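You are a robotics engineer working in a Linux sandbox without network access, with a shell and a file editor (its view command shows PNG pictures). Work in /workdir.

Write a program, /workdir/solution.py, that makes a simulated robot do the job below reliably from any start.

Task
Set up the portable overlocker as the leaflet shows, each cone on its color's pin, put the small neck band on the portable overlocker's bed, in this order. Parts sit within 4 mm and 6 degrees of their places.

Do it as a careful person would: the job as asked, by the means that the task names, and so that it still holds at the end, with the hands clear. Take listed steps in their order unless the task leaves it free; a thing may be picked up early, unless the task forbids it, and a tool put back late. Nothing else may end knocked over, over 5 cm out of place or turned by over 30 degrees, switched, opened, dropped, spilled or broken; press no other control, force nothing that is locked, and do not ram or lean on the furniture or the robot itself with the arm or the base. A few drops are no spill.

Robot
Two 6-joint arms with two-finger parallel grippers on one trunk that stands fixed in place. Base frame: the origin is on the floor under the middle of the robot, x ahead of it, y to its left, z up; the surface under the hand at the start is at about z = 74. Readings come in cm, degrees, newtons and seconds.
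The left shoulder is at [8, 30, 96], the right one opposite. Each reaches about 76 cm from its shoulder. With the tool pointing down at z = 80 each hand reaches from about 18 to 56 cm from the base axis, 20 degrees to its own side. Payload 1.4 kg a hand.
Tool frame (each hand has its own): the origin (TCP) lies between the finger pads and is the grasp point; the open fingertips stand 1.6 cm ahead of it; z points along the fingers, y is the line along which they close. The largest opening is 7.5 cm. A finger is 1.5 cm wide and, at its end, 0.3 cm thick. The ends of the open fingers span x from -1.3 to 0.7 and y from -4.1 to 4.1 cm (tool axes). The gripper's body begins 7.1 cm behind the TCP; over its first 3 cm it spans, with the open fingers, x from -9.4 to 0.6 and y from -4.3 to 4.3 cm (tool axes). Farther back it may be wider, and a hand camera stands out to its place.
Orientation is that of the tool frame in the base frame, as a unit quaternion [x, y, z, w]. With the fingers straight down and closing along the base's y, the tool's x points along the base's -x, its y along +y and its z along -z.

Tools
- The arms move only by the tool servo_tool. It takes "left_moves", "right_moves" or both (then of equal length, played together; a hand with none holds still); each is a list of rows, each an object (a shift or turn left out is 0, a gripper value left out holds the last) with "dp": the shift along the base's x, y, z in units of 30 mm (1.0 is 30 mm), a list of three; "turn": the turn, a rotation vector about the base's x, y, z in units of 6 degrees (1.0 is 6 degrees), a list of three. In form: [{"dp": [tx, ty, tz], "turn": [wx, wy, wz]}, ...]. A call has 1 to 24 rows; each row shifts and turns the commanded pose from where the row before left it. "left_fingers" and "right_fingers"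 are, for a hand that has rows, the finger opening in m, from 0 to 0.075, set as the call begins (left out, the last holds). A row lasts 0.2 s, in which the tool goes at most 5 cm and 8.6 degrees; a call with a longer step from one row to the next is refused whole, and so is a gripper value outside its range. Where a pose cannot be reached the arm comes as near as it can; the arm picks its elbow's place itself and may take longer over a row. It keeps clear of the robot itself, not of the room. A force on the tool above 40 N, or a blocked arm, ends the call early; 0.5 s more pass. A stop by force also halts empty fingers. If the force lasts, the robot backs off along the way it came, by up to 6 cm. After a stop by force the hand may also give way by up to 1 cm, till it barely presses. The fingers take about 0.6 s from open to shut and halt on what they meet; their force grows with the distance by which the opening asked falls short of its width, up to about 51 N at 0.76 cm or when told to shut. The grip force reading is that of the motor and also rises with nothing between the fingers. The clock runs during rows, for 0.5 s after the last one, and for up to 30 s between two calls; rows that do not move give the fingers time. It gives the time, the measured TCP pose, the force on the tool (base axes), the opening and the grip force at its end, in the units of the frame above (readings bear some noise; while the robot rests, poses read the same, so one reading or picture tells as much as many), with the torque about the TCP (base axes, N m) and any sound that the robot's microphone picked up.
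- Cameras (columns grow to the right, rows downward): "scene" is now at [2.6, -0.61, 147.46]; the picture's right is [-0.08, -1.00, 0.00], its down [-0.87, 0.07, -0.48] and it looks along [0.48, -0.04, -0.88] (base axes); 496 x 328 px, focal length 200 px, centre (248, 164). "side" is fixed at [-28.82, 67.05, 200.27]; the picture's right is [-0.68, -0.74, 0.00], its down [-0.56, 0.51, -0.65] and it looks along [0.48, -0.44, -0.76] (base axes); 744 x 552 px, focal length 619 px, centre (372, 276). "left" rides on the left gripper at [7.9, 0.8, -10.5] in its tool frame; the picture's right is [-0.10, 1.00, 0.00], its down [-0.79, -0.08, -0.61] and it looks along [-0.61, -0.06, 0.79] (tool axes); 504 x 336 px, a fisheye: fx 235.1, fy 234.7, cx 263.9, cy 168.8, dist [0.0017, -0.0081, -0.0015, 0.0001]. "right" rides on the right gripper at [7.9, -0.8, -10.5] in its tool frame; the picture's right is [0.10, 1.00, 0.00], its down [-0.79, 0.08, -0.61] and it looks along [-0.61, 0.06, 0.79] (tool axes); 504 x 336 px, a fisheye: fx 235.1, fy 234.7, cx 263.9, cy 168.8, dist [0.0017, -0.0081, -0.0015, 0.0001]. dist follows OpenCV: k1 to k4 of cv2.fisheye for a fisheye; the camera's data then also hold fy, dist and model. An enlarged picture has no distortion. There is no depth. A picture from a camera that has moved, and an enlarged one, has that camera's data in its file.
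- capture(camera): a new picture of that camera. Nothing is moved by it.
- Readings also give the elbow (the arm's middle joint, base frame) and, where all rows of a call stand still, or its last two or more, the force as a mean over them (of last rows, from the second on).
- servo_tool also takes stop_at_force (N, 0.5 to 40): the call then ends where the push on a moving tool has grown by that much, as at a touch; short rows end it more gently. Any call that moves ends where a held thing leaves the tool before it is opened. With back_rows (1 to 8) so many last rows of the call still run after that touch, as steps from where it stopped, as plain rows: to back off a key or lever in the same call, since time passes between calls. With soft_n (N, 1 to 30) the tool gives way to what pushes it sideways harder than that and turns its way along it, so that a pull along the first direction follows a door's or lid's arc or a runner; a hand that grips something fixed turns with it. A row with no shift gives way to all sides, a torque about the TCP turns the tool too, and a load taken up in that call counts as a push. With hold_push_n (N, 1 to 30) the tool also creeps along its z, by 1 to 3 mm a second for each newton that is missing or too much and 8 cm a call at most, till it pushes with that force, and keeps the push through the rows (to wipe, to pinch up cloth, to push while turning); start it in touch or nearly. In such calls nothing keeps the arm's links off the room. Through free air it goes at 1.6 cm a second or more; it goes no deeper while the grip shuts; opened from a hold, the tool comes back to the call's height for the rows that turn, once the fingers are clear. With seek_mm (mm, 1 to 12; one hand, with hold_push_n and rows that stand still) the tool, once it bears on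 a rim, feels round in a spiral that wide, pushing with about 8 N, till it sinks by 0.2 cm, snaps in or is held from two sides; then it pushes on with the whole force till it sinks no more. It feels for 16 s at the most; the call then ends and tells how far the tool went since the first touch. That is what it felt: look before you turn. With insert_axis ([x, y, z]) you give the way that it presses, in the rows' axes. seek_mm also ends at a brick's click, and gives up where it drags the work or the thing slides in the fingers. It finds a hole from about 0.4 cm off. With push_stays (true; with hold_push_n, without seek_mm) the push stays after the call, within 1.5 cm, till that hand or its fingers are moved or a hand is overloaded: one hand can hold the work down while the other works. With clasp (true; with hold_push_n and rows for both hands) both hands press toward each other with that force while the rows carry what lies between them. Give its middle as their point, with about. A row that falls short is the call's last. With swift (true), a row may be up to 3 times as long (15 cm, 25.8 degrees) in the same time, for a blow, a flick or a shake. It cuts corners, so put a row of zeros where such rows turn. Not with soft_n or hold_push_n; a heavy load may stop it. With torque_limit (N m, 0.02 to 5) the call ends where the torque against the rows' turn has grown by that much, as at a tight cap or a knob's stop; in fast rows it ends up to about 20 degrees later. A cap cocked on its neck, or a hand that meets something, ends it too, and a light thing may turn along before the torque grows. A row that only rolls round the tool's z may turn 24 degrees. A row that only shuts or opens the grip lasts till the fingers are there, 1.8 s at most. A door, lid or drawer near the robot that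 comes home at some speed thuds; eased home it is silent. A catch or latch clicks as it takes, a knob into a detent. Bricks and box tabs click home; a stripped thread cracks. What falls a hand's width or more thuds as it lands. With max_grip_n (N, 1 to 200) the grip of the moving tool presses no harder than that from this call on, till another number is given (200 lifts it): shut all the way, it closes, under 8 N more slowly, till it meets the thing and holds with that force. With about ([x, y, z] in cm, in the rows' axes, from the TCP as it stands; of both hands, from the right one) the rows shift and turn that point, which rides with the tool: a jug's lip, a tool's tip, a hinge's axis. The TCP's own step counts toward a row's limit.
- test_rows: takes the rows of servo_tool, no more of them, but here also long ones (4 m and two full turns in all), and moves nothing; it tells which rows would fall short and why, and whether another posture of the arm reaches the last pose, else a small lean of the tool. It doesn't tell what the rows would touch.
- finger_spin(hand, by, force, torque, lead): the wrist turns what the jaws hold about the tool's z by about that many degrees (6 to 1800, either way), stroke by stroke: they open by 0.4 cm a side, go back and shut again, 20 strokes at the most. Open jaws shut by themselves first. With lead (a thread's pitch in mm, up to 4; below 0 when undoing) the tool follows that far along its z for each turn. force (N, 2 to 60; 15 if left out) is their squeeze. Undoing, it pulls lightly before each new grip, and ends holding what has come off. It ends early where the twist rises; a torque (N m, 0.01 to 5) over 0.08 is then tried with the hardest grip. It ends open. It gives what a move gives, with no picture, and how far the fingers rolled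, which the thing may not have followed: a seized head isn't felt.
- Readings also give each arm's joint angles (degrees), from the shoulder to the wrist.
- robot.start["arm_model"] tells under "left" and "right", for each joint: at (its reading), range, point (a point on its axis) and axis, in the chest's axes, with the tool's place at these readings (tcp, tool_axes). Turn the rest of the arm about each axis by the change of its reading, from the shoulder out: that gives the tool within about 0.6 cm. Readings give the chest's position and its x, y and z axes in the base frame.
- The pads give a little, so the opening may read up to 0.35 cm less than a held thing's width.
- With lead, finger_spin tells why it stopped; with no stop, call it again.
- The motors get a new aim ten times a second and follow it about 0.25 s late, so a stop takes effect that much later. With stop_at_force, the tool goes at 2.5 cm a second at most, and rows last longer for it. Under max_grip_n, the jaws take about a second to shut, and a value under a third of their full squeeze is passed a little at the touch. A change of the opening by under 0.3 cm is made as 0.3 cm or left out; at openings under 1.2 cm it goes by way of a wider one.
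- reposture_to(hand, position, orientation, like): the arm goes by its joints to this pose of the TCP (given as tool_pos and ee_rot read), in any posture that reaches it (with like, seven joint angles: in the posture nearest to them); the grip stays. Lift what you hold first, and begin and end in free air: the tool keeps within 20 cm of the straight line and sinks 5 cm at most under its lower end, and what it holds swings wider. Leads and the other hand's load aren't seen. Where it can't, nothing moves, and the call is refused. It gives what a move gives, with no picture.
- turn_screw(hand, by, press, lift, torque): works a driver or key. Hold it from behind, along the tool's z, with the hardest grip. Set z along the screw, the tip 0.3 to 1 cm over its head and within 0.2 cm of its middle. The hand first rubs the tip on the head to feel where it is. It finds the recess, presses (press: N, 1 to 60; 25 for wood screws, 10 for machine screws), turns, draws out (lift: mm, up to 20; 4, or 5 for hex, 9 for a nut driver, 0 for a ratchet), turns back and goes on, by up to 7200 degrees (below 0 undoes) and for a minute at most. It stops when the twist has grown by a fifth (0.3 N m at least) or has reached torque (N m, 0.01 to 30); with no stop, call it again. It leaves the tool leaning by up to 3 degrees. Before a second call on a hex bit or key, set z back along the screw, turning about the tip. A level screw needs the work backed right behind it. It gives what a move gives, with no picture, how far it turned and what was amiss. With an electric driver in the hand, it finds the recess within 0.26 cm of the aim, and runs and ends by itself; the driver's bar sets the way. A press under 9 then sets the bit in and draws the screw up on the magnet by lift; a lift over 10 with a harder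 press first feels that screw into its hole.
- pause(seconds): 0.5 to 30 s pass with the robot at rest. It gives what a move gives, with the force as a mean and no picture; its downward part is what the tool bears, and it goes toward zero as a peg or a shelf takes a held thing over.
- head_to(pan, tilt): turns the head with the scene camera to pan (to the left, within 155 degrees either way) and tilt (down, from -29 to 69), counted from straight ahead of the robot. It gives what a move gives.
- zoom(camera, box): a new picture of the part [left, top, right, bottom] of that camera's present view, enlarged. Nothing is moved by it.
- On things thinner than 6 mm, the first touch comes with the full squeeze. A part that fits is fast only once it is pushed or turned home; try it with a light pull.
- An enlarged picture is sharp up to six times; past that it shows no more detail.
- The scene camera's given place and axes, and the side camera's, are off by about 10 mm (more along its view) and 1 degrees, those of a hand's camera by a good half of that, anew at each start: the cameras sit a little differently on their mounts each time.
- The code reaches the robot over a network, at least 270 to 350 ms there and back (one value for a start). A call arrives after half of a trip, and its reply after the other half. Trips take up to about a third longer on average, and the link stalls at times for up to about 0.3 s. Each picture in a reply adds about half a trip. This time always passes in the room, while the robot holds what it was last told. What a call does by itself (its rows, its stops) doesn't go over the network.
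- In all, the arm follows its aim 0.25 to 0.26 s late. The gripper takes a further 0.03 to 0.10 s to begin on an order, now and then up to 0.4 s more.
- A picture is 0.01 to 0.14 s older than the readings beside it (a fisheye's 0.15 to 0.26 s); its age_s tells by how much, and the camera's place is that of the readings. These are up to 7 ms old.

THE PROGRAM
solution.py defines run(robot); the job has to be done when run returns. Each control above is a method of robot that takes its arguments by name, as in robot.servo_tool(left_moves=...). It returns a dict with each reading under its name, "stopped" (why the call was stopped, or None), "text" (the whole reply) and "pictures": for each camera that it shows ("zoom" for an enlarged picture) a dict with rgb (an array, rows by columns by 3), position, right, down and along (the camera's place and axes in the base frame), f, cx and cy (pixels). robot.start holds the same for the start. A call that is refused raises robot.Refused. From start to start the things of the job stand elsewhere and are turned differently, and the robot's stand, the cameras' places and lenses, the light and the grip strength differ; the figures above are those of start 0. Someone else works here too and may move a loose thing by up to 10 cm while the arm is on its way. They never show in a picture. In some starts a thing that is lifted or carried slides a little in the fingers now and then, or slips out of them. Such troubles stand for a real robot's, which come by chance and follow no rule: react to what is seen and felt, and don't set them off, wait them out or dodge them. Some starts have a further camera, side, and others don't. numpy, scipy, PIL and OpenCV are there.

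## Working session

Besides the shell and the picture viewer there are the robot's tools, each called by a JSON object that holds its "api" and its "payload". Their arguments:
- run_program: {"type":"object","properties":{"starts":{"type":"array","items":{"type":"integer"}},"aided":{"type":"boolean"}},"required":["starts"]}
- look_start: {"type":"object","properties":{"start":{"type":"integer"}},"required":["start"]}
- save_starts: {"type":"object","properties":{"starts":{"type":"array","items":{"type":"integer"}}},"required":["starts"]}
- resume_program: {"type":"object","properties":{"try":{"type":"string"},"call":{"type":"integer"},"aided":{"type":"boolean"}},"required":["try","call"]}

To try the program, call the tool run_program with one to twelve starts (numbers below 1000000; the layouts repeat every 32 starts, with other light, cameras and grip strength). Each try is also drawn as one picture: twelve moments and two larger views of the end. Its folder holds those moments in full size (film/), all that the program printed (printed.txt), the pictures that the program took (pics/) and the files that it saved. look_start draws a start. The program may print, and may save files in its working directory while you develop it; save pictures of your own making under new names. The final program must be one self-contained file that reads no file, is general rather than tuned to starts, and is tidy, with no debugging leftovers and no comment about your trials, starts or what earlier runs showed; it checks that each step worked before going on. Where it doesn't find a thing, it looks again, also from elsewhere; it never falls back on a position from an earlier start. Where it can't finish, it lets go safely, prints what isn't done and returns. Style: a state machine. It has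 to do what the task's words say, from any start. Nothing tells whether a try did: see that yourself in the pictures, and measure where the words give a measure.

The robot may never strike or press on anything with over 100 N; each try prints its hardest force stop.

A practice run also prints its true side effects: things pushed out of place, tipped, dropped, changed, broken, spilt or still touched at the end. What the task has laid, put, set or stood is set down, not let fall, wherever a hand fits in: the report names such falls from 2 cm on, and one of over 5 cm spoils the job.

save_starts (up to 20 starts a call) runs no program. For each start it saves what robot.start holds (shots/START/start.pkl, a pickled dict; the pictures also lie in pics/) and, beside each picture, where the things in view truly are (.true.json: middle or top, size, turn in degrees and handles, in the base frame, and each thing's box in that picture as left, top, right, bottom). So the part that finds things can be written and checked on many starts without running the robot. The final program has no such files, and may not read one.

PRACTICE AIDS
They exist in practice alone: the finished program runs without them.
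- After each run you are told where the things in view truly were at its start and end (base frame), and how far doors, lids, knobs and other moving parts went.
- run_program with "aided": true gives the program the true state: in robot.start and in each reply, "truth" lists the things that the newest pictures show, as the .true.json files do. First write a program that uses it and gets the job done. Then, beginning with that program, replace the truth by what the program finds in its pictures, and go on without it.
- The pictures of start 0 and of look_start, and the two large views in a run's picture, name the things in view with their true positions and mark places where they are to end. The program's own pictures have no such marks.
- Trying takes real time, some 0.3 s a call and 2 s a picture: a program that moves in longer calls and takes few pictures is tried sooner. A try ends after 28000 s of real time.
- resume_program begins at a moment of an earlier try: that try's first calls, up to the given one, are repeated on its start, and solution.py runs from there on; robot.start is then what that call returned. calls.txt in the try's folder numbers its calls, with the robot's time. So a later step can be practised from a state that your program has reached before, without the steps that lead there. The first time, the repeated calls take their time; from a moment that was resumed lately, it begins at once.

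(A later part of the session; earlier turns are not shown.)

```bash
cd /workdir && cat src/l_job.py
```

```text
# --------------------------------------------------------------------------- the job

class Step:
    """A part of this kind goes to its seat, a pose in the machine's frame.

    It meets its guide mouth above the seat, and is let go at most drop above the seat.
    A witness helps where the hand's own camera cannot tell well enough where the part is.
    With a corner it goes in with that one first.
    Where no hand can bring it in level, it may go in at one of its leans, which are poses in the seat's frame.
    """

    def __init__(self, name, kind, seat, mouth, drop=0.0, witness=None, corner=None, leans=()):
        self.name, self.kind, self.seat, self.corner = name, kind, seat, corner
        self.mouth, self.drop, self.witness, self.leans = mouth, drop, witness, [Pose(), *leans]
        self.rise = mouth - drop + 1.8  # so far over where it is let go, the part is clear of its guide
        self.part, self.setbacks = None, 0


def leaflet():
    """The stages of the job in their order; within a stage the order is free."""
    holder, far_corner = holder_kind(), np.array([5.2, -1.95, 0])
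    on_end = [Pose(4.2 * end * X, spin(40 * end * Y)) @ Pose(-5.2 * end * X) for end in (1, -1)]
    return [
        [Step('bed extension', extension_kind(), upright((-13.1, -17, BASE_TOP), 90), 1.4, 1.4, Witness.HEAD)],
        [Step('trim catcher', catcher_kind(), Pose((9.74, -29.74, 1.2)), 1.05, 0.0, Witness.HEAD, far_corner, on_end)],
        [Step('cone holder', holder, Pose((x, 0, PLATE_TOP)), 7.5) for x in PINS.values()],
        [Step(colour + ' cone', cone_kind(colour), Pose((x, 0, 3.9)), 7.1) for colour, x in PINS.items()],
        [Step('thread tree', tree_kind(), Pose((0, 0, PLATE_TOP)), 3.2, witness=Witness.HAND)],
        [Step('neck band', band_kind(), upright((-11, -17, BED_TOP), 90), 3.0)]]


State = Enum('State', 'START SURVEY CALIBRATE EXAMINE PLAN SEARCH APPROACH GRASP CARRY SEAT SET_DOWN HAND_OVER '
                      'CHECK RECOVER PUT_AWAY GIVE_UP END')
SETBACKS_A_STEP = 10


class Job:
    """The state machine; each state has a method that does its work and returns the next state."""

    def __init__(self, robot):
        self.robot, self.stages = robot, leaflet()
        self.steps = [step for stage in self.stages for step in stage]
        self.hands = Hands(robot, [Part(step.name, step.kind) for step in self.steps])
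        self.arms = self.hands.rig.arms
        self.step, self.part, self.leg, self.hold, self.lean = self.steps[0], None, None, None, Pose()
        self.setbacks_in_hand = 0

    def run(self):
        state = State.START
        while state is not State.END:
            try:
                state = getattr(self, state.name.lower())()
            except (Setback, self.robot.Refused) as trouble:
                print('setback:', trouble)
                self.step.setbacks += 1
                state = State.RECOVER if self.step.setbacks < SETBACKS_A_STEP + 5 else State.END
        undone = [step.name for step in self.steps if not step.part]
        print('not done: ' + ', '.join(undone) if undone else 'all done')

    @property
    def goal(self):
        return self.hands.machine.pose @ self.step.seat

    @property
    def held(self):
        return next((part for part in self.hands.parts if part.arm), None)

    def start(self):
        for arm in self.arms:
            self.hands.unfold(arm)
        return State.SURVEY

    def survey(self):
        if not self.hands.machine:
            pan, tilt = HEAD_POSES[self.step.setbacks % len(HEAD_POSES)]
            self.hands.rig.call('head_to', pan=pan, tilt=tilt)
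        for arm in self.arms:
            self.hands.park(arm)
        self.hands.survey(self.step.part is not None)
        if all(step.part for step in self.steps):
            return State.END
        return State.PLAN if all(arm.calibrated for arm in self.arms) else State.CALIBRATE

    def calibrate(self):
        for arm in self.arms[::-1]:
            if not arm.calibrated:
                self.hands.calibrate(arm)
                self.hands.park(arm)
        return State.PLAN

    def plan(self):
        """Chooses the next step of the present stage, a part for it, and the first leg of its way."""
        hands = self.hands
        if self.step.setbacks > SETBACKS_A_STEP + 1 and not self.step.part:
            raise Setback('the %s has taken too many attempts' % self.step.name)
        for self.part in hands.parts:
            if self.part.pose and self.part.ambiguous and not self.held:
                return State.EXAMINE
        steps = next(todo for stage in self.stages for todo in [[step for step in stage if not step.part]] if todo)
        busy = [self.held] if self.held else [part for part in hands.parts if part.seen_close and part.pose and not part.seat]
        for self.lean, hands.heaps_yield, self.step in product(steps[0].leans, (False, True), steps):
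            parts = [part for part in busy or hands.parts if part.kind is self.step.kind and part.pose and not part.seat]
            for self.part in sorted(parts, key=lambda part: -part.pose.p[0]):
                self.leg = self.planner().plan(hands.table_stops(self.part), hands.air_stops(self.part))
                if self.leg:
                    return State.CARRY if self.part.arm else State.APPROACH
        for self.step, self.part in product(steps, hands.parts):
            if self.part.kind is self.step.kind and not self.part.pose and not busy:
                return State.SEARCH
        self.step = steps[0]
        for part in hands.parts:
            if part.kind is self.step.kind and part.pose and not (part.seat or part.arm) and part.score < SURE:
                hands.doubt_place(part)
        raise Setback('no way to bring the %s to its place' % self.step.name)

    def planner(self):
        part, step = self.part, self.step
        held = part.arm and Hold(part.arm, part.grasp.at(part.grip.inv()), None, 0.0)
        return Planner(self.arms, part.kind, part.pose, self.goal.shifted(step.drop * Z) @ self.lean, step.rise,
                       self.hands.scenery(part), held)

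    def search(self):
        if not self.hands.search(self.part):
            self.step.setbacks += 3
            raise Setback('the %s is nowhere to be seen' % self.part.name)
        return State.PLAN

    def examine(self):
        self.hands.examine(self.part)
        return State.SURVEY

    def approach(self):
        hands, part, leg = self.hands, self.part, self.leg
        hands.park(hands.rig.other(leg.arm))
        self.hold = part.pose.inv() @ leg.pick.tool
        as_planned = hands.approach(part, leg.arm, leg.grasp, leg.pick)
        return State.CHECK if part.sits_at(self.goal) else State.GRASP if as_planned else State.PLAN

    def grasp(self):
        hands, part, leg = self.hands, self.part, self.leg
        hands.close_in(part, leg.arm, self.hold, leg.pick.way, leg.grasp.opening < leg.grasp.width + 0.5)
        hands.grip(part, leg.arm, leg.grasp, self.hold)
        self.setbacks_in_hand = 0
        hands.lift(part, part.kind.lift)
        hands.see_held(part, search=True)
        return State.CARRY

    def carry(self):
        hands, part, leg = self.hands, self.part, self.leg
        hands.park(hands.rig.other(leg.arm))
        rise = self.step.rise if leg.final else 0 if leg.taker else part.kind.lift
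        hands.bring(part, hands.tool_for(part, leg.target.shifted(rise * Z), leg.place.tool))
        hands.see_held(part, search=True)
        if leg.final:
            return State.SEAT
        self.step.setbacks += 1
        return State.HAND_OVER if leg.taker else State.SET_DOWN

    def seat(self):
        hands, part = self.hands, self.part
        if part.kind.soft:
            hands.put_down(part, self.goal)
        else:
            hands.insert(part, self.step, self.goal @ self.lean)
        if self.step.drop:
            hands.drop_in(part, self.goal)
        elif self.lean.tilt > 10:
            hands.tip_in(part, self.goal)
        hands.let_go(part, self.leg.arm, self.leg.place.way)
        return State.CHECK

    def check(self):
        """Looks whether the part is in its place; one that is not will be taken anew."""
        hands, part = self.hands, self.part
        part.seen_close, part.score = False, 0.0
        if not (hands.check_cloth(part, self.leg.arm) if part.kind.soft else hands.check_seat(part, self.leg.arm, self.goal)):
            raise Setback('the %s is not in its place' % part.name)
        self.step.part, part.seat, part.pose = part, self.step.seat, self.goal
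        for arm in self.arms:
            arm.disfavour = 0.0
        return State.SURVEY

    def set_down(self):
        self.hands.put_down(self.part, self.leg.target)
        self.hands.let_go(self.part, self.leg.arm, self.leg.place.way)
        self.part.pose = self.part.kind.settled(self.part.pose)
        if not self.part.kind.boxy:
            self.part.lose()
        return State.SURVEY

    def hand_over(self):
        hands, part, giver, taker = self.hands, self.part, self.leg.arm, self.leg.taker
        hold, opening = self.leg.target.inv() @ taker.site.tool, part.grasp.opening
        if not part.kind.round and (part.pose.R.T @ self.leg.target.R)[0, 0] < 0:
            hold = Pose(R=spin(180 * Z)) @ hold
        part.seen_close = False
        hands.approach(part, taker.arm, taker.grasp, taker.site)
        hands.close_in(part, taker.arm, hold, taker.site.way)
        hands.grip(part, taker.arm, taker.grasp, hold)
        giver.fingers(opening)
        giver.exit, taker.arm.exit = giver.tool.shifted(self.leg.place.way), None
        hands.withdraw(giver)
        hands.see_held(part, search=True)
        hands.park(giver)
        return State.PLAN

    def recover(self):
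        """Takes stock after a setback: a part that fell is lost, and one that keeps making trouble is put away."""
        if self.held:
            self.hands.rig.call('pause', seconds=1.0)
            if self.held.arm.opening < SHUT:
                self.held.lose()
        for arm in sorted(self.arms, key=lambda arm: self.hands.load(arm) is not None):
            self.hands.withdraw(arm)
        if self.leg:
            self.leg.grasp.cost += 0.3
            self.leg.arm.disfavour += 0.15
        self.setbacks_in_hand += 1
        spent = self.step.setbacks >= SETBACKS_A_STEP
        if self.held and (spent or self.setbacks_in_hand > 1) and self.step.setbacks < SETBACKS_A_STEP + 2:
            return State.PUT_AWAY
        if spent or not self.held:
            return State.GIVE_UP if spent else State.SURVEY
        self.hands.see_held(self.held, search=True)
        return State.PLAN

    def put_away(self):
        """Sets the held part down on the table, or back into its stand, so that it can be taken anew."""
        hands, part = self.hands, self.held
        self.part = part
        hands.park(hands.rig.other(part.arm))
        in_stand = [hands.block.pose] if part.kind.stand else []
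        for stop in in_stand + sorted(hands.table_stops(part), key=lambda stop: stop.tilt // 10):
            planner = self.planner()
            site = best_site(part.arm, part.kind, planner.held.grasp, stop, part.kind.lift,
                             [body for body in planner.obstacles if body is not hands.block or stop not in in_stand], True)
            if site:
                hands.go(part.arm, site.tool.shifted(part.kind.lift * Z))
                if stop in in_stand:
                    hands.insert(part, self.step, stop)
                else:
                    hands.put_down(part, stop)
                hands.let_go(part, part.arm, site.way)
                part.lose()
                return State.RECOVER
        raise Setback('no place to put the %s down' % part.name)

    def give_up(self):
        """Lowers what is still held till it rests, lets go, and takes the arms away."""
        part = self.held
        if part:
            part.arm.creep(min(part.pose(part.kind.skin)[:, 2]) - TABLE_TOP, 2)
            self.hands.let_go(part, part.arm, APPROACH * unit(Z - part.arm.tool.R[:, 2]))
        for arm in self.arms:
            self.hands.park(arm)
        return State.END


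def run(robot):
    Job(robot).run()
```

```bash
cd /workdir && cat src/k_skills.py
```

```text
# --------------------------------------------------------------------------- the skills

RETRY_SHIFTS = 0.14 * np.array([0 * X, 0 * X, -X, Y, X, -Y, -2.2 * X, 2.2 * X])
Witness = Enum('Witness', 'HEAD HAND')  # who looks on from a second side: the scene camera or the other hand's


class Hands(Bench):
    """What the arms can do with the parts."""

    def find_close(self, part, arm, doubt, search):
        if self.refit(part, [self.hand_look(arm)], doubt, search) < (0.26 if part.kind.soft else 0.42):
            if not part.arm:
                self.doubt_place(part)
            raise Setback('the %s is not where it was' % part.name)

    def approach(self, part, arm, grasp, site):
        """Brings the open hand before the part and finds the part from there; tells if it lies as planned."""
        arm.fingers(grasp.opening, max_grip_n=200)
        self.go(arm, site.tool.shifted(site.way))
        before, tilt = part.pose, 7 if part.kind.round else 1.5
        self.find_close(part, arm, spread(0.3, 2) if part.seen_close else spread((0.6, 0.6, 0.4), (tilt, tilt, 3)), True)
        as_planned = norm(part.middle - before(part.kind.middle)) < 1.2 and norm(before.twist_to(part.pose)[3:]) < 7
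        as_planned, part.seen_close = as_planned or part.seen_close, True
        return as_planned

    def close_in(self, part, arm, hold, way, tight=False):
        """Brings the open hand by sight to its hold, a pose in the part's frame."""
        arm.exit = arm.tool
        if not arm.settle((part.pose @ hold).shifted(0.38 * way)):
            raise Setback('the hand did not get to the %s' % part.name)
        self.find_close(part, arm, spread(0.2, 1.5), False)
        tool = part.pose @ hold
        if part.kind.soft:
            tool = tool.shifted(0.6 * Z)
        elif tight:
            tool = self.straddle(arm, tool)
        if not arm.settle(tool):
            raise Setback('the hand met something at the %s' % part.name)

    @staticmethod
    def straddle(arm, tool):
        """Gets the fingers round a part that only just fits: one goes down first and pushes it under the gap."""
        tip = Pose((0, MAX_OPENING / 2, FINGER_TIP))
        for aside, height, roll in ((0.6, 2.4, 11), (0.6, 0.5, 11), (-0.3, 0.5, 11), (-0.6, 0.5, 0)):
            if arm.glide((tool @ tip @ Pose(aside * Y, spin(roll * X)) @ tip.inv()).shifted(height * Z), 0.6, stop_at_force=GUARD)['stopped']:
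                raise Setback('the %s hand met something' % arm.name)
        return tool @ Pose(-0.6 * Y)

    def grip(self, part, arm, grasp, hold):
        """Shuts the fingers on the part, which is then this arm's load; cloth is gathered along the table."""
        if part.kind.soft:
            arm.creep(2.5, 3)
            arm.send([STILL] * 5, 0, hold_push_n=3, insert_axis=[0, 0, -1], max_grip_n=part.kind.squeeze)
            part.pose = (arm.tool @ hold.inv()).shifted(0.5 * Z)
        else:
            arm.fingers(0, max_grip_n=part.kind.squeeze)
        if not grasp.holds(arm.opening):
            arm.fingers(grasp.opening)
            raise Setback('the grasp missed the %s' % part.name)
        centring = (hold.inv()(part.kind.middle) - arm.tool.local(part.middle))[1] * Y
        part.arm, part.grasp, part.grip, part.handled = arm, grasp, (arm.tool.inv() @ part.pose).shifted(centring), True
        part.ride()

    def release(self, part):
        part.arm.fingers(part.grasp.opening)
        part.arm = part.grasp = part.grip = None
        part.examined = False

    def lift(self, part, height):
        arm = part.arm
        stopped = arm.glide(arm.tool.shifted(height * Z), 0.8)['stopped']
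        part.ride()
        if stopped:
            self.release(part)
            raise Setback('the %s did not come up' % part.name)
        arm.exit = None

    def let_go(self, part, arm, way):
        """Opens the hand, if it still holds the part, and draws it back."""
        if part.arm:
            self.release(part)
        arm.exit = arm.tool.shifted(way)
        self.withdraw(arm)

    def withdraw(self, arm):
        """Takes the hand out of close quarters, if it is in any."""
        target, arm.exit = arm.exit, None
        stopped = target and arm.glide(target, 1.2)['stopped']
        if self.load(arm):
            self.load(arm).ride()
        if stopped:
            raise Setback('the %s hand met something as it drew back' % arm.name)

    def see_held(self, part, search=False, from_head=False):
        """Finds with the hand's own camera, and the scene camera if asked, how the part lies in it; cloth is only felt."""
        arm = part.arm
        if arm.opening < SHUT or part.kind.soft and not part.grasp.holds(arm.opening):
            raise Setback('the %s has slipped out' % part.name)
        pictures = [self.hand_look(arm)]
        if part.kind.soft:
            return
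        if from_head:
            pictures.append(self.head_look(part.middle))
        doubt = turned(spread((0.25, 0.08, 0.25), (1.5, 3, 1.5)), arm.tool.R)
        if self.refit(part, pictures, doubt, search, widen=True) < 0.38:
            raise Setback('the %s is not in the hand as it was' % part.name)

    def watcher(self, part, point):
        """A way to find the held part's foot near the point from two sides, with the other hand's camera."""
        arm, postures, places = self.rig.other(part.arm), [], []
        for _ in range(2):
            joints = self.viewpoint(arm, point + np.outer([0.3, 1.2, 2.2], Z), (14, 34), other_sides(point, places), part)
            if joints is not None:
                p, R = arm.true_poses(Posture(arm.side, joints))
                postures.append(joints)
                places.append(Pose(p[0], R[0])(arm.mount.p))
        if not postures:
            return lambda: self.see_held(part)

        def watch():
            pictures = []
            for joints in sorted(postures, key=lambda posture: travel(posture, arm.joints)):
                if travel(joints, arm.joints) > 1.5:
                    self.travel_to(arm, joints)
                picture = self.hand_look(arm)
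                pictures += [picture, arm.close_up(picture, point + 1.5 * Z, 60)]
            pictures += [self.head_look(point + 8 * Z), self.head_look(part.mark)]
            if self.refit(part, pictures, spread((0.45, 0.45, 0.2), 2.5)) < 0.3:
                raise Setback('the %s is not in the hand as it was' % part.name)

        return watch

    @staticmethod
    def tool_for(part, goal, near):
        """The tool pose, close to near in its turn, that puts the held part at the goal."""
        now = near.R @ part.grip.R
        if part.kind.round:
            R = spin_onto(now[:, 2], goal.R[:, 2]) @ now
        else:
            R = max(goal.R @ part.kind.symmetries, key=lambda option: np.trace(option.T @ now))
        return Pose(goal.p, R) @ part.grip.inv()

    def line_up(self, part, goal):
        """Takes the held part to the goal in short steps; as long as the joints keep sliding, they steer it finely."""
        arm, height = part.arm, part.pose.p[2] - goal.p[2]
        for left in np.linspace(height, 0, int(np.clip(height / 0.28, 1, 4)) + 1)[1:]:
            miss = (part.pose.p - goal.p) * (X + Y)
            target = goal.shifted(left * Z + unit(miss) * min(0.4 * norm(miss), 0.08))
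            tool = self.tool_for(part, target, arm.tool)
            if norm(arm.tool.twist_to(tool)[3:]) > 15:
                raise Setback('the %s has turned in the hand' % part.name)
            stopped = arm.glide(tool, stop_at_force=GUARD)['stopped']
            part.ride()
            if stopped or norm(part.pose.p - target.p) > 1.5:
                raise Setback('the %s did not get over its place' % part.name)

    def lower(self, part, goal, push, least):
        """Lowers the held part till it rests or is at the least height over the goal; tells its height."""
        arm = part.arm
        arm.exit = arm.exit or arm.tool
        arm.creep(part.pose.p[2] - goal.p[2] - least, push)
        part.ride()
        return part.pose.p[2] - goal.p[2]

    def put_down(self, part, goal):
        """Lowers the held part onto a level top."""
        self.line_up(part, goal.shifted(2 * Z))
        if self.lower(part, goal, 3, -2.5) > 1.7:
            raise Setback('the %s meets something on its way down' % part.name)

    def insert(self, part, step, goal):
        """Lines the held part up over its guide and lowers it to its seat; where it meets the rim, it tries again."""
        arm, mouth = part.arm, goal.shifted(step.mouth * Z)
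        if step.witness is Witness.HAND:
            look = self.watcher(part, mouth.p)
        else:
            look = partial(self.see_held, part, from_head=step.witness is Witness.HEAD)
        sight_line = upright(0 * Z, heading(part.pose.p - arm.tool(arm.mount.p)))
        for attempt, shift in enumerate(sight_line(RETRY_SHIFTS)):
            if attempt or step.witness:
                look()
            for _ in range(3):
                self.line_up(part, mouth.shifted(shift + 1.2 * Z))
                look()
                if norm((part.pose.p - mouth.p - shift)[:2]) < 0.4 and (goal.inv() @ part.pose).tilt < 2.5:
                    break
            if step.corner is None or goal.tilt > 10 or not self.corner_in(part, mouth.shifted(shift), step.corner, look):
                self.line_up(part, mouth.shifted(shift + 0.3 * Z))
            height = self.lower(part, goal, 3, step.mouth - 2)
            for push in (6, 11):
                if step.drop + 0.3 < height < step.mouth - 0.9:
                    height = self.lower(part, goal, push, -0.6)
            if height < max(step.drop + 0.42, min(step.mouth - 1.5, 1.8)):
                return
            self.lift(part, step.drop + step.rise - height)
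        raise Setback('the %s does not go in' % part.name)

    def corner_in(self, part, mouth, corner, look):
        """Dips a corner of the held part into its tray, draws it against the walls and levels the part, if there is room."""
        arm, side = part.arm, np.sign(corner)
        tipped = Pose(corner, spin(np.cross(Z, side * [5, 11, 0]))) @ Pose(-corner)
        over, inside = Pose(Z - 0.3 * side) @ tipped, Pose(0.4 * side - 0.8 * Z)
        stations = [mouth @ pose for pose in (over, over.shifted(-1.8 * Z), inside @ tipped, inside)]
        tools = [self.tool_for(part, station, arm.tool) for station in stations]
        joints, room = arm.joints_to(np.array([tool.p for tool in tools]), np.array([tool.R for tool in tools]))
        if room.min() < 1 or arm.clearance(joints, arm.opening, self.obstacles(arm, part)).min() < 0:
            return False
        arm.exit = arm.tool
        for station in stations:
            if arm.glide(self.tool_for(part, station, arm.tool), 0.3, stop_at_force=GUARD)['stopped']:
                raise Setback('the %s is caught on its way in' % part.name)
            part.ride()
            if station is stations[0]:
                look()
        return True

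    def drop_in(self, part, goal):
        """Opens the hand over the seat; a part that stays up on its guide is gripped again before it can topple."""
        arm, grasp = part.arm, part.grasp
        self.release(part)
        part.pose = Pose((part.pose.p + goal.p) / 2, part.pose.R)
        quality = self.refit(part, [self.hand_look(arm), self.head_look(part.middle)], spread((0.3, 0.3, 0.7), (3, 3, 1)))
        if quality > 0.5 and part.pose.p[2] > goal.p[2] + 0.8:
            self.grip(part, arm, grasp, part.pose.inv() @ arm.tool)
            raise Setback('the %s has not dropped into its seat' % part.name)

    def tip_in(self, part, goal):
        """Lets a part that leans on its end down along the opening finger, and draws it against that end of its seat."""
        arm = part.arm
        self.release(part)
        part.pose = goal
        arm.glide(arm.tool.shifted(1.5 * unit((arm.tool.p - goal.p) * (X + Y))), 0.3)

    def check_seat(self, part, arm, goal):
        """Whether the part is seen to sit at the goal; in doubt it is looked at again from elsewhere."""
        picture, seen = self.hand_look(arm), False
        for width in (1, 2, 4):
            if picture:
                doubt = width ** 2 * spread((0.25, 0.25, 0.4), 2)
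                seen = self.refit(part, [picture, self.head_look(part.mark)], doubt) > 0.52
            if seen and part.sits_at(goal):
                return True
            picture = width < 4 and self.look_at(part.pose(part.kind.skin[:12]), (20, 36), without=part)
        if not seen:
            part.lose()
        return False

    def check_cloth(self, part, arm):
        """Whether the cloth lies on the bed, where it makes a patch of its size that is darker than the white top."""
        self.park(arm)
        x, y = np.meshgrid(np.arange(-15.5, -4.4, 0.25), np.arange(-26, -7.9, 0.25))
        points = self.machine.pose(np.dstack([x, y, 0 * x + BED_TOP + 0.2]))
        picture = self.head_look(points.mean((0, 1)))
        shade = Picture.sample(picture.value, picture.project(points))
        area = (shade < 0.86 * np.percentile(shade, 90)).sum() * 0.25 ** 2
        if area < 0.68 * np.prod(np.ptp(part.kind.skin, axis=0)[:2]):
            part.lose()
        return part.pose is not None
```

```bash
cd /workdir && cat src/j_bench.py
```

```text
# --------------------------------------------------------------------------- what is known of the bench

PARKED = np.array([0, -20, 61, 69, 0, 0.0])
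HEAD_POSES = ((0, 55), (20, 50), (-20, 50))
SURE = 0.6  # the likeness from which on a sighting is trusted
FIELD = [(x, y, z) for x, z in ((17, TABLE_TOP), (80, TABLE_TOP), (66, TABLE_TOP + 29)) for y in (-80, 80)]


def other_sides(point, places):
    """A taste for near viewpoints that show the point aslant, and from other sides than these places do."""
    def taste(joints, eyes):
        views = unit(eyes - point)
        alike = sum(ramp(views @ unit(place - point), 0.6, 0.95) for place in places)
        return 6 * alike + 2 * ramp(views[:, 2], 0.6, 0.95) + np.linalg.norm(eyes - point, axis=1) / 12
    return taste


class Part:
    """A thing of the job: loose, in an arm's hand at its grip, or in its seat on the machine."""

    def __init__(self, name, kind):
        self.name, self.kind, self.pose = name, kind, None
        self.arm = self.grasp = self.grip = self.seat = None
        self.score, self.seen_close, self.last_pose = 0.0, False, None
        self.handled = self.ambiguous = self.examined = False

    def lose(self):
        self.last_pose = self.pose or self.last_pose
        self.pose = self.arm = self.grasp = self.grip = self.seat = None
        self.examined = False

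    @property
    def body(self):
        return self.kind.body.at(self.pose)

    @property
    def middle(self):
        return self.pose(self.kind.middle)

    @property
    def mark(self):
        return self.pose(self.kind.mark)

    def ride(self):
        """Moves the part to where the hand has it now."""
        self.pose = self.arm.tool @ self.grip

    def sits_at(self, goal):
        """Whether the part, as it was last seen, is at the goal with all its feet down."""
        kind = self.kind
        miss, feet = goal.local(self.middle) - kind.middle, kind.skin[kind.skin[:, 2] < 1]
        turn = max(self.pose.tilt, 0 if kind.round else abs(wrap(self.pose.yaw - goal.yaw, 180)))
        rises = (goal.local(self.pose(feet)) - feet)[:, 2]
        return norm(miss[:2]) < 0.45 + 0.03 * kind.middle[2] and turn < 6 and max(abs(rises.max()), np.ptp(rises)) < 0.67


class Bench:
    """The table with all on it, as the cameras show it."""

    def __init__(self, robot, parts):
        self.rig, self.parts = Rig(robot), parts
        self.machine = self.table = self.block = None
        self.heaps, self.low_heaps, self.bare = [], [], None
        self.room = Body([Box((0, 130), (-130, 130), (60, TABLE_TOP)), Box((-9, 15.5), (-45, 45), (60, 84)),
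                          Lathe(-5.5, 0, [(4.5, 80), (4.5, 160)])])
        self.generator = np.random.default_rng(0)
        self.heaps_yield = False
        self.dead_ends = 0  # searches for a way that have failed in a row
        self.orderly = None  # the impression of the last survey before the step in hand
        self.mistakes = []  # kinds and places of faint sightings that a close look did not bear out

    def things(self, without=None):
        """The parts and the tree's block."""
        bodies = [part.body for part in self.parts if part.pose and part is not without]
        in_block = self.block and without and without.pose and norm(without.pose.p[:2] - self.block.pose.p[:2]) < 1.5
        return bodies + ([self.block] if self.block and not in_block else [])

    def scenery(self, without=None):
        heaps = self.low_heaps if self.heaps_yield else self.heaps
        return [self.room, *([self.machine] if self.machine else []), *self.things(without), *heaps]

    def obstacles(self, arm, without=None):
        other = self.rig.other(arm)
        return self.scenery(without) + [other.body(other.joints, other.opening)]

    def load(self, arm):
        return next((part for part in self.parts if part.arm is arm), None)

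    # ----- moving through free space

    def travel_to(self, arm, joints, speed=3.2):
        """Takes the arm round all obstacles to a posture."""
        held = self.load(arm)
        course = Course(arm, arm.joints, joints, arm.opening, self.obstacles(arm, held), held and held.grip(held.kind.skin))
        path = course.find(self.generator, PATH_MARGIN / (1 + self.dead_ends)) if course.end_gaps[1] > -0.3 else None
        self.dead_ends = self.dead_ends + 1 if path is None else 0
        if path is None:
            raise Setback('no free way for the %s arm' % arm.name)
        arrived = arm.follow(path, speed)
        if held:
            held.ride()
        if not arrived:
            raise Setback('the %s arm did not arrive' % arm.name)

    def go(self, arm, tool):
        self.travel_to(arm, arm.posture_for(tool))

    def bring(self, part, tool):
        """Carries the part to a tool pose or, where it would pass close by something, to a roomier spot beside that."""
        arm, shifts = part.arm, np.vstack([0 * X, 1.3 * about(2, np.arange(0, 360, 45)) @ X])
        arm.posture_for(tool)
        joints, room = arm.joints_to(tool.p + shifts, np.tile(tool.R, (len(shifts), 1, 1)))
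        gaps = np.minimum(arm.clearance(joints, arm.opening, self.obstacles(arm, part), part.grip(part.kind.skin)), 1.5)
        gaps[1:] -= np.where(room[1:] > 4, 0.55, np.inf)
        self.travel_to(arm, joints[gaps.argmax()])

    def unfold(self, arm):
        """Draws the hand back and up before anything is known of the table."""
        arm.fingers(3.0)
        foot = arm_base(arm.side) * [1, 1, 0]
        arm.glide(Pose(foot + 24 * unit((arm.tool.p - foot) * [1, 1, 0]) + max(arm.tool.p[2], 91) * Z, arm.tool.R), 2.5)
        arm.glide(arm.tool.shifted(12 * Z), 2.5)
        if not arm.follow([arm.joints, np.r_[arm.joints[0], PARKED[1:]], PARKED], 3.2):
            raise Setback('the %s arm did not get clear of the table' % arm.name)

    def park(self, arm):
        if travel(arm.joints, PARKED) > 3:
            self.travel_to(arm, PARKED)

    # ----- the scene camera

    def survey(self, between_steps):
        """Finds the machine, the loose parts and what else is on the table."""
        picture = self.rig.panorama(FIELD)
        self.locate_machine(picture)
        if self.table is None:
            self.table = table_in(picture)
            (_, far), (right, left) = self.table
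            self.room = Body(self.room.shapes + [Box((-60, 130), (right - 30, right), (0, 200)),
                                                 Box((30, 130), (left + 5, left + 30), (0, 200)),
                                                 Box((far, far + 30), (-130, 130), (0, 200)),
                                                 Box((far - 25, far), (-130, 130), (119, 200))])
        for part in self.parts:
            if part.pose and not (part.seat or part.arm or part.examined):
                score, pose = sight(picture, part.kind, part.pose, [self.machine, *self.things(part)])
                part.seen_close = False
                if score < max(0.65 * part.score, 0.3):
                    part.lose()
                elif norm(pose(part.kind.middle) - part.middle) > 0.8:
                    part.pose = pose
        impression = Impression(picture)
        self.locate_lost(picture, self.orderly and impression.changes(self.orderly))
        if self.orderly is None or between_steps:
            self.orderly = impression
        area = self.unexplained(picture)
        blobs = clutter_in(picture, self.table, area)
        self.heaps, self.low_heaps = ([heap_over(picture, pixels, slope) for pixels in blobs] for slope in (2.2, 0.5))
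        fallen = [part.body for part in self.parts if part.pose and part.kind.boxy and part.handled and not part.seat]
        self.bare = BareTable(picture, self.table, area, np.any([picture.silhouette(body, 9) for body in fallen], axis=0))
        return picture

    def locate_machine(self, picture):
        """Finds the machine; the first time, its standing level on the table tells how the camera sits."""
        body = self.machine or Body(machine_shapes())
        fit = self.machine and fit_pose(body, [picture], spread(0.3, 0.4), self.things(), body.pose(MACHINE_MIDDLE), False)
        if not fit or fit.quality < 0.6:
            fit = find_machine(picture, body)
            if not fit or fit.quality < 0.45:
                raise Setback('the overlocker is not in sight')
            fit = fit_pose(body.at(fit.pose), [picture], spread(0.7, 1), pivot=fit.pose(MACHINE_MIDDLE), search=False)
        level = upright(np.r_[fit.pose(MACHINE_MIDDLE)[:2], TABLE_TOP + MACHINE_MIDDLE[2]], fit.pose.yaw) @ Pose(-MACHINE_MIDDLE)
        if not self.machine:
            picture.pose = level @ fit.pose.inv() @ picture.pose
            self.rig.askew = picture.given.inv() @ picture.pose
        if not self.machine or norm(level.p - body.pose.p) > 0.4 or abs(wrap(level.yaw - body.pose.yaw)) > 0.8:
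            self.machine = body.at(level)
        for part in self.parts:
            if part.seat:
                part.pose = self.machine.pose @ part.seat

    def head_look(self, point):
        """A close-up of the scene camera, placed by the machine in it as far as that shows."""
        picture = self.rig.close_up(point)
        fit = fit_pose(self.machine, [picture], spread(0.1, 0.15), self.things(), point, False)
        if fit.quality > 0.4:
            picture.pose = self.machine.pose @ fit.pose.inv() @ picture.pose
        return picture

    def unexplained(self, picture, without=None):
        known = [self.machine, *self.things(without), *picture.blockers]
        return ~np.any([picture.silhouette(body, 3) for body in known], axis=0)

    def locate_lost(self, picture, changed=None):
        """Searches what is unexplained or changed in the picture for the parts whose places are not known."""
        for kind in dict.fromkeys(part.kind for part in self.parts if not part.pose):
            lost = [part for part in self.parts if part.kind is kind and not part.pose]
            fallen, area = any(part.handled for part in lost), self.unexplained(picture)
            found = sightings(picture, kind, self.table, area if changed is None else area | changed,
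                              [self.machine, *self.things()], len(lost), fallen)
            if fallen and changed is not None:
                found = [(score * (1 if changed[picture.silhouette(kind.body.at(pose))].sum() > 50 else 0.6), pose) for score, pose in found]
            for score, pose in sorted(found, key=lambda result: -result[0]):
                taken = [part.middle for part in self.parts if part.pose]
                taken += [place for other, place in self.mistakes if other is kind and score < SURE]
                if lost and score > 0.33 and all(norm(pose(kind.middle) - place) > 3 for place in taken):
                    part = lost.pop()
                    part.pose, part.score, part.seen_close, part.ambiguous = pose, score, False, kind.boxy and part.handled
                    if kind.stand and pose.tilt < 10 and pose.p[2] < TABLE_TOP + 2:
                        self.block = Body(kind.stand, pose)

    def doubt_place(self, part):
        """Forgets where a part was thought to be, after a close look did not show it there."""
        if part.score < SURE:
            self.mistakes.append((part.kind, part.middle))
        part.lose()

    # ----- the hands' cameras

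    def viewpoint(self, arm, points, distances, taste=None, without=None):
        """A posture from which the arm's camera sees the points from such a distance, or None."""
        draw, count = self.generator, 2000
        R = about(2, draw.uniform(-130, 130, count)) @ about(1, -draw.uniform(0, 85, count)) @ POINTING_DOWN
        R = R @ about(2, draw.normal(0, 20, count))
        eyes = points.mean(0) - draw.uniform(*distances, (count, 1)) * (R @ arm.mount.R @ unit([0, -0.33, 1]))
        joints, room = arm.joints_to(eyes - R @ arm.mount.p, R)
        eyes, joints = eyes[room > 10], joints[room > 10]
        costs = travel(joints, arm.joints) / 60 + (joints[:, 4] / 80) ** 2 + (taste(joints, eyes) if taste else 0)
        best, order = (np.inf, None), np.argsort(costs)[:300]
        if len(order):
            order = order[arm.clearance(joints[order], arm.opening, self.obstacles(arm)) >= FAR - 0.01]
        blockers = self.obstacles(arm, without)[1:]
        for k in order[:60]:
            if costs[k] < best[0]:
                hidden = np.any([body.hides(points, eyes[k]) for body in blockers], axis=0).mean()
                if hidden < 0.7 and costs[k] + 5 * hidden < best[0]:
                    best = costs[k] + 5 * hidden, joints[k]
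        return best[1]

    def hand_look(self, arm):
        """A picture of the hand's camera, placed by the machine in it as far as that shows; a surprise takes a second one."""
        expected, known, held = arm.tool, (arm.errors, arm.doubt), self.load(arm)
        for _ in range(2):
            arm.errors, arm.doubt = known
            picture = arm.picture()
            arm.learn(picture, self.machine, self.things())
            if norm(arm.tool.p - expected.p) < 0.45:
                break
        if held:
            held.ride()
        return picture

    def look_at(self, points, distances, taste=None, without=None):
        """A picture of the points from a free hand that is brought there for it, or None."""
        for arm in sorted(self.rig.arms, key=lambda arm: -arm.side * points[:, 1].mean()):
            if not self.load(arm):
                self.park(self.rig.other(arm))
                joints = self.viewpoint(arm, points, distances, taste, without)
                if joints is not None:
                    self.travel_to(arm, joints)
                    return self.hand_look(arm)
        return None

    def search(self, part):
        """Looks down on the table piece by piece, from where the part was last; tells if it turned up."""
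        lost = [other for other in self.parts if other.kind is part.kind and not other.pose]
        start = part.last_pose.p if part.last_pose else self.machine.pose.p + 20 * X
        rows = np.arange(self.table[0, 0] + 9, self.table[0, 0] + 50, 17)
        spots = np.array(list(product(rows, np.linspace(*self.table[1] + [12, -12], 6), [TABLE_TOP + 3])))
        for spot in sorted(spots, key=lambda spot: norm(spot - start)):
            points = spot + 6 * np.array([X, Y, -X, -Y])
            picture = self.look_at(points, (28, 42), lambda joints, eyes: -4 * unit(eyes - spot)[:, 2])
            if picture:
                self.locate_lost(picture)
            if any(other.pose for other in lost):
                return True
        return False

    def examine(self, part):
        """Finds from several sides how a fallen box lies, since one view of it may deceive."""
        kind, spot, others = part.kind, part.middle, [self.machine, *self.things(part)]
        pictures, guesses = [self.head_look(spot)], [part.pose]
        for _ in range(2):
            taste = other_sides(spot, [picture.pose.p for picture in pictures])
            picture = self.look_at(part.pose(kind.skin[:12]), (30, 42), taste, part)
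            if picture:
                pictures.append(picture)
                found = sightings(picture, kind, self.table, self.unexplained(picture, part), others, 2, True)
                guesses += [pose for _, pose in found if norm(pose(kind.middle) - spot) < 15][:3]

        def fitted(pose):
            pose = fit_pose(kind.body.at(pose), pictures, spread(1.2, 6), others, pose(kind.middle)).pose
            fits = (fit_pose(kind.body.at(pose), [picture], spread(0.4, 1), others, pose(kind.middle)) for picture in pictures)
            return np.mean([fit.quality for fit in fits]), pose

        pose = max(map(fitted, guesses), key=lambda result: result[0])[1]
        quality, part.pose = max((fitted(kind.rolled(pose, angle)) for angle in range(0, 360, 90)), key=lambda result: result[0])
        if quality < 0.4:
            self.doubt_place(part)
            raise Setback('the %s cannot be made out' % part.name)
        if kind.holed:
            self.find_underside(part)
        part.ambiguous, part.examined, part.score = False, True, 0.0

    def find_underside(self, part):
        """Looks at the top or the underside of a holed part, and turns its pose over if that is the other one."""
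        axis, spot = part.pose.R[:, 2], part.middle
        picture = self.look_at(part.pose(part.kind.skin[:12]), (24, 38), lambda joints, eyes: -8 * abs(unit(eyes - spot) @ axis), part)
        picture = picture or self.head_look(spot)
        facing = part.kind.rolled(part.pose, 180 * ((picture.pose.p - spot) @ axis > 0))
        part.pose = facing if shows_holes(picture, facing) else part.kind.rolled(facing, 180)

    def calibrate(self, arm):
        """Finds the camera's mount and colour cast, then the arm's errors, from a few views of the machine."""
        marks = self.machine.pose([(x, 0, PLATE_TOP + 1) for x in (-12.2, -5.2, 5.2)] + [(-7, y, BED_TOP + 1) for y in (-10, -22)])

        def novelty(joints, eyes):
            modes = Posture(arm.side, joints).error_modes()
            return -1.5 * np.log(np.einsum('nij,jk,nik->n', modes, arm.doubt, modes)) + 3 * ramp(eyes[:, 2], 112, 100)

        mounts, whites, good = [], [], 0
        arm.fingers(3.0)
        for view in range(11):
            joints = self.viewpoint(arm, marks, (30, 44 + 2 * view), novelty)
            if joints is None:
                continue
            self.travel_to(arm, joints)
            picture = arm.picture()
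            whites.append(picture.white)
            if len(mounts) < 3:
                mounts.append(arm.find_mount(picture))
                arm.mount = max(mounts, key=lambda m: m[0])[1]
                arm.place(picture)
            good += arm.learn(picture, self.machine, self.things()) > 0.5
            if good == 6:
                arm.white, arm.calibrated = np.median(whites, 0), True
                return
        raise Setback('the %s camera does not find the machine' % arm.name)

    def refit(self, part, pictures, covariance, search=True, widen=False):
        """Fits a part to the pictures, if asked with wider doubt while the fit is poor; tells how well its outline agreed."""
        covariance, others = part.kind.unspun(covariance, part.pose), [self.machine, *self.things(part)]
        fit = fit_pose(part.body, pictures, covariance, others, part.middle, search, True)
        for width, poor in ((3, 0.65), (7, 0.45)):
            if widen and fit.quality < poor:
                wider = fit_pose(part.body, pictures, width ** 2 * covariance, others, part.middle, True, True)
                if wider.quality > fit.quality + 0.1 and wider.agreed > fit.agreed:
                    fit = wider
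        if fit.quality > 0.25:
            part.pose = upright(fit.pose.p, fit.pose.yaw) if part.kind.soft else fit.pose
            if part.arm:
                part.grip = part.arm.tool.inv() @ part.pose
        return fit.quality

    def table_stops(self, part):
        """Poses in which the part may be put down on bare table near where it is."""
        kind, stops = part.kind, []
        for rest in kind.rests + kind.leans if kind.round or part.pose.tilt > 45 else kind.rests[:1]:
            girth = norm(np.sort(np.ptp(rest(kind.skin), axis=0))[1:]) / 2
            for R in kind.turnings(rest, 30):
                outline, margin = (np.zeros((1, 3)), girth + 1.5) if kind.round else ((kind.skin - kind.middle) @ R.T, 1.5)
                stops += [Pose(point + rest.p - R @ kind.middle * (X + Y), R) for point in self.bare.spots(outline, margin, part.middle)]
        return [] if kind.stand else stops

    def air_stops(self, part):
        """Poses in free air between the arms, where one may hand the part to the other."""
        kind, stops = part.kind, []
        for x, y, R in product((27, 34), (-20, -8, 4, 16), kind.turnings(kind.rests[0], 30)):
            poses = (Pose((x, y, TABLE_TOP + height) - R @ kind.middle, R) for height in (23, 29, 35))
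            stops += islice((pose for pose in poses if self.room_for(part, pose) >= FAR), 1)
        return stops

    def room_for(self, part, pose):
        """How far the part at this pose would be from all else."""
        gaps = np.full(len(part.kind.skin), FAR)
        for body in self.scenery(part):
            body.limit(pose(part.kind.skin), gaps)
        return gaps.min()
```

```bash
cd /workdir && dev/sm 052; cat dev/lg; sed -n 1,200p dev/dbg.py | head -150
```

```text
## 052_start116 all done real 786s, cpu 149s, 549 calls, 420 MB 
[107] == PLAN trim catcher 2.0 right w0.25 [ 52.39 -34.18 75.04] 0.3(t20 h-6) 0.3(t20 h-30) via [ 34.96 -51.59 74. ] 150/0 
## 052_start119 all done real 699s, cpu 104s, 542 calls, 420 MB 
## 052_start120 all done real 844s, cpu 144s, 569 calls, 420 MB 
[110] == PLAN trim catcher 2.0 right w0.25 [ 60.02 -31.79 74.43] 0.3(t10 h19) 0.3(t10 h-30) via [ 28.64 -42.13 74. ] 150/0 
[439] == PLAN thread tree 2.8 right w1.4 [ 54.67 -39.76 74.65] 0.2(t40 h3) 0.8(t40 h30) via [ 34. -20. 82.8] 30/0 air 
## 052_start121 all done real 810s, cpu 150s, 587 calls, 421 MB 
[391] == PLAN yellow cone 5.2 left w4.95 [64.81 17.12 77.34] 0.2(t36 h-18) 0.3(t34 h-30) via [29.78 41.77 76.98] 60/96 
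[397] !! SETBACK the hand did not get to the yellow cone
[406] == PLAN yellow cone 5.4 left w5.3 [65.23 17.29 76.84] 0.2(t35 h-5) 0.3(t36 h-17) via [29.78 41.77 76.98] 60/96 
[529] !! SETBACK the thread tree is not in its place
## 052_start122 all done real 757s, cpu 123s, 544 calls, 419 MB 
[102] == PLAN trim catcher 2.1 right w0.25 [ 59.83 -39.61 73.53] 0.3(t21 h-4) 0.3(t20 h-30) via [ 35.32 -46.67 74. ] 150/0 
[107] == PLAN trim catcher 2.1 right w0.25 [ 58.8 -39.24 74.82] 0.3(t21 h-6) 0.3(t20 h-30) via [ 35.32 -46.67 74. ] 150/0 
## 052_start123 all done real 781s, cpu 132s, 530 calls, 419 MB 
[100] == PLAN trim catcher 2.1 right w0.25 [ 58.07 -39.23 74.48] 0.3(t20 h3) 0.3(t20 h-30) via [ 34.94 -48.39 74. ] 150/0 
[434] == PLAN thread tree 3.1 right w1.4 [ 58.36 -46.11 74.67] 0.2(t50 h3) 0.2(t50 h30) via [27. -8. 82.8] 30/0 air 
#!/bin/bash
# usage: lg RUN [grep -v patterns...]
f=$(ls -d /workdir/runs/$1*/ | head -1)log.txt; shift
a=(); for p in "$@"; do a+=(-e "$p"); done
grep -v -e STOPPED -e '== [AGC]' -e '== SEAT' "${a[@]}" $f | sed 's/true tilt/T/; s/cone holder/holder/; s/  */ /g; s/\[ /[/g' | cut -c1-135
import pickle,time,traceback,os
np.set_printoptions(suppress=True,precision=2,linewidth=200)
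T0=time.time(); DBG={'n':0,'truth':None,'calls':0}; LOGF=open('log.txt','w')
def say(*a): print(f'[{DBG["calls"]}|{DBG.get("clock",0):.0f}|{time.time()-T0:.0f}]',*a,flush=True,file=LOGF)
_call=Rig.call
def call(self,control,**kw):
    try: r=_call(self,control,**kw)
    except Exception as e: say('REFUSED',control,e); raise
    DBG['calls']+=1; DBG['clock']=r.get('clock',DBG.get('clock',0))
    if r.get('truth') and r.get('pictures'): DBG['truth']=r['truth']
    if r.get('stopped'): say('STOPPED',str(r['stopped'])[:110])
    if 'sound' in r.get('text','').lower(): say('SOUND',[l for l in r['text'].split('\n') if 'sound' in l.lower()])
    DBG['last']=r
    return r
Rig.call=call
def overlay(pic,bodies,tag,others=(),scale=2):
    im=cv2.resize((255*(pic.rgb[...,::-1]/255.)**.75).astype(np.uint8),None,fx=scale,fy=scale,interpolation=cv2.INTER_CUBIC)
    for b in bodies:
        e=Edges(pic,b,[o for o in bodies if o is not b]+list(others),b.pose.p)
        for u,w in zip(e.pixels,e.crease):
            cv2.circle(im,tuple(np.round(((u+.5)*scale-.5)*8).astype(int)),6,(255,255,0) if w else (255,0,255),-1,cv2.LINE_AA,3)
    cv2.imwrite(f'o{DBG["calls"]:04d}_{tag}.jpg',im,[1,85])
def true_machine():
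    for t in DBG['truth'] or []:
        if 'top' in t: DBG['M']=upright(t['top'],t['yaw'])@Pose((11,17,-9.5))
    return DBG.get('M')
def versus(bench,part):
    M=true_machine()
    if M is None: return ''
    mine=bench.machine.pose.local(part.middle); C=[t for t in DBG['truth'] if t['name'].split()[-1]==part.name.split()[-1] and 'centre' in t]
    if not C: return 'untold'
    t=min(C,key=lambda t:norm(M.local(t['centre'])-mine))
    return f"err {mine-M.local(t['centre'])} true tilt {t.get('tilt')} yaw {t.get('yaw')}"
_refit=Bench.refit
def refit(self,part,pictures,cov,search=True,widen=False):
    b=part.pose; q=_refit(self,part,pictures,cov,search,widen); d=b.twist_to(part.pose)
    say(f'refit {part.name} q{q:.2f} at',self.machine.pose.local(part.pose.p),f't{part.pose.tilt:.1f} y{part.pose.yaw:.1f} d{norm(d[:3]):.2f}/{norm(d[3:]):.1f}',versus(self,part))
    for i,p in enumerate(pictures): overlay(p,[part.body,self.machine],part.name.split()[-1]+str(i),self.things(part))
    return q
Bench.refit=refit
_learn=Arm.learn
def learn(self,pic,lm,others):
    b=self.tool; f=_learn(self,pic,lm,others); d=b.twist_to(self.tool)
    if f<.5 or norm(d[:3])>.3 or norm(d[3:])>.6 or not self.calibrated: say(f'learn {self.name} q{f:.2f} n{DBG["fit"].agreed:.0f}',d if f else '')
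    if not self.calibrated: overlay(pic,[lm],'cal',others,1)
    return f
Arm.learn=learn
_fm=Arm.find_mount
def fm(self,pic):
    q,m=_fm(self,pic); say(f'mount {self.name} q{q:.2f}',self.given_mount.twist_to(m),pic.white); return q,m
Arm.find_mount=fm
_survey=Bench.survey
def survey(self,*a):
    p=_survey(self,*a); overlay(p,[self.machine]+[q.body for q in self.parts if q.pose],'survey',scale=1)
    lost=[q.name for q in self.parts if not q.pose]; say('survey M',self.machine.pose.p,f'{self.machine.pose.yaw:.1f}','lost',lost,'heaps',len(self.heaps))
    return p
Bench.survey=survey
_ex=Bench.examine
def examine(self,part):
    b=part.pose; _ex(self,part); say('examined',b(part.kind.middle),f't{b.tilt:.0f} ->',part.middle,f't{part.pose.tilt:.0f} z',part.pose.R[:,2],versus(self,part))
Bench.examine=examine
_sh=shows_holes
def shows_holes(p,pose):
    r=_sh(p,pose); say('holes',r,f'facing {unit(p.pose.p-pose.p)@pose.R[:,2]:.2f}'); overlay(p,[Body(extension_shapes(),pose)],'under'); return r
_lower=Hands.lower
def lower(self,part,goal,force,least):
    b=goal.local(part.pose.p); h=_lower(self,part,goal,force,least); say(f'lower F{force} from {b} h {h:.2f}',goal.local(part.pose.p)[:2],part.arm.force.round()); return h
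Hands.lower=lower
_grip=Hands.grip
def grip(self,part,arm,grasp,hold):
    try: _grip(self,part,arm,grasp,hold)
    finally: say('grip',arm.opening,'of',grasp.width)
Hands.grip=grip
_follow=Arm.follow
def follow(self,path,speed):
    ok=_follow(self,path,speed)
    if not ok: say('MISS joints',self.joints,'path',np.round(path).astype(int).tolist(),txt(DBG['last']))
    return ok
Arm.follow=follow
_bring=Bench.bring
def bring(self,part,tool):
    t=time.process_time(); _bring(self,part,tool); d=part.arm.tool.p-tool.p; t=time.process_time()-t
    if norm(d[:2])>.8 or t>3: say('bring aside',d,f'{t:.0f}s')
Bench.bring=bring
def traced(name):
    f=getattr(Job,name)
    def g(self):
        if name not in('plan','survey'): say('==',name.upper(),self.step.name)
        try: r=f(self)
        except Setback as e: say('!! SETBACK',e); raise
        if name=='plan' and r not in(State.SEARCH,State.EXAMINE):
            l=self.leg; d=lambda s:s and f'{s.cost:.1f}(t{angle_between(s.tool.R[:,2],-Z):.0f} h{heading(s.tool.R[:,2]):.0f})'
            say(f'== PLAN {self.step.name} {l.cost:.1f} {l.arm.name} w{l.grasp.width}',self.part.pose.p,d(l.pick),d(l.place),'final' if l.final else f'via {l.target.p} {l.target.yaw:.0f}/{l.target.tilt:.0f}','air' if l.taker else '','yield' if self.hands.heaps_yield else '')
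        return r
    setattr(Job,name,g)
for _s in State:
    if _s is not State.END: traced(_s.name.lower())
def txt(r): return (r['text'].split('clock')[0]+'|'+r['text'].split('head pan')[1][20:]).replace('\n',' ')[:600]
FITS=[]; _fit=fit_pose
def fit_pose(body,pictures,covariance,others=(),pivot=None,search=True,thorough=False):
    pics=[(int(p.rgb.sum()),p.pose,p.white,list(p.blockers)) for p in pictures]
    f=DBG['fit']=_fit(body,pictures,covariance,others,pivot,search,thorough)
    if pictures[0].rgb.shape[1]<600 and len(FITS)<400: FITS.append(dict(call=DBG['calls'],pics=pics,body=body,cov=covariance,others=list(others),pivot=pivot,search=search,fit=f,truth=DBG['truth']))
    return f
def dump():
    import sys,types
    m=types.ModuleType(__name__); m.__dict__.update(globals()); sys.modules[__name__]=m
    pickle.dump(FITS,open('fits.pkl','wb'))
_run=run
def run(robot):
    try: _run(robot)
    finally: dump(); print(f'real {time.time()-T0:.0f}s, cpu {time.process_time():.0f}s, {DBG["calls"]} calls, {__import__("resource").getrusage(0).ru_maxrss>>10} MB')
SETBACKS_A_STEP=int(5)
import io,base64
def snapshot(job):
    import sys,types
    m=types.ModuleType(__name__); m.__dict__.update(globals()); sys.modules[__name__]=m
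    kinds=[s.kind for s in job.steps]
    class P(pickle.Pickler):
        def persistent_id(s,o):
            if o is job.robot: return 'robot'
            if isinstance(o,Kind): return kinds.index(o)
    with open(f'snap{DBG["calls"]}.pkl','wb') as f: P(f).dump(job.__dict__)
def restore(job,data):
    kinds=[s.kind for s in job.steps]; robot=job.robot
    class U(pickle.Unpickler):
        def persistent_load(s,k): return robot if k=='robot' else kinds[k]
        def find_class(s,m,n): return globals()[n] if n in globals() and not m.startswith(('numpy','scipy','builtins','copyreg')) else super().find_class(m,n)
    job.__dict__.update(U(io.BytesIO(data)).load())
_plan=Job.plan
def plan(self):
    snapshot(self); return _plan(self)
Job.plan=plan
RESUME=None
_init=Job.__init__
def init(self,robot):
    if RESUME is None: return _init(self,robot)
    class Fake: start=RESUME_START
    _init(self,Fake); self.robot=robot; restore(self,base64.b64decode(RESUME[1])); DBG['calls']=RESUME[0]
    Job.start=lambda self:State.PLAN
Job.__init__=init
```

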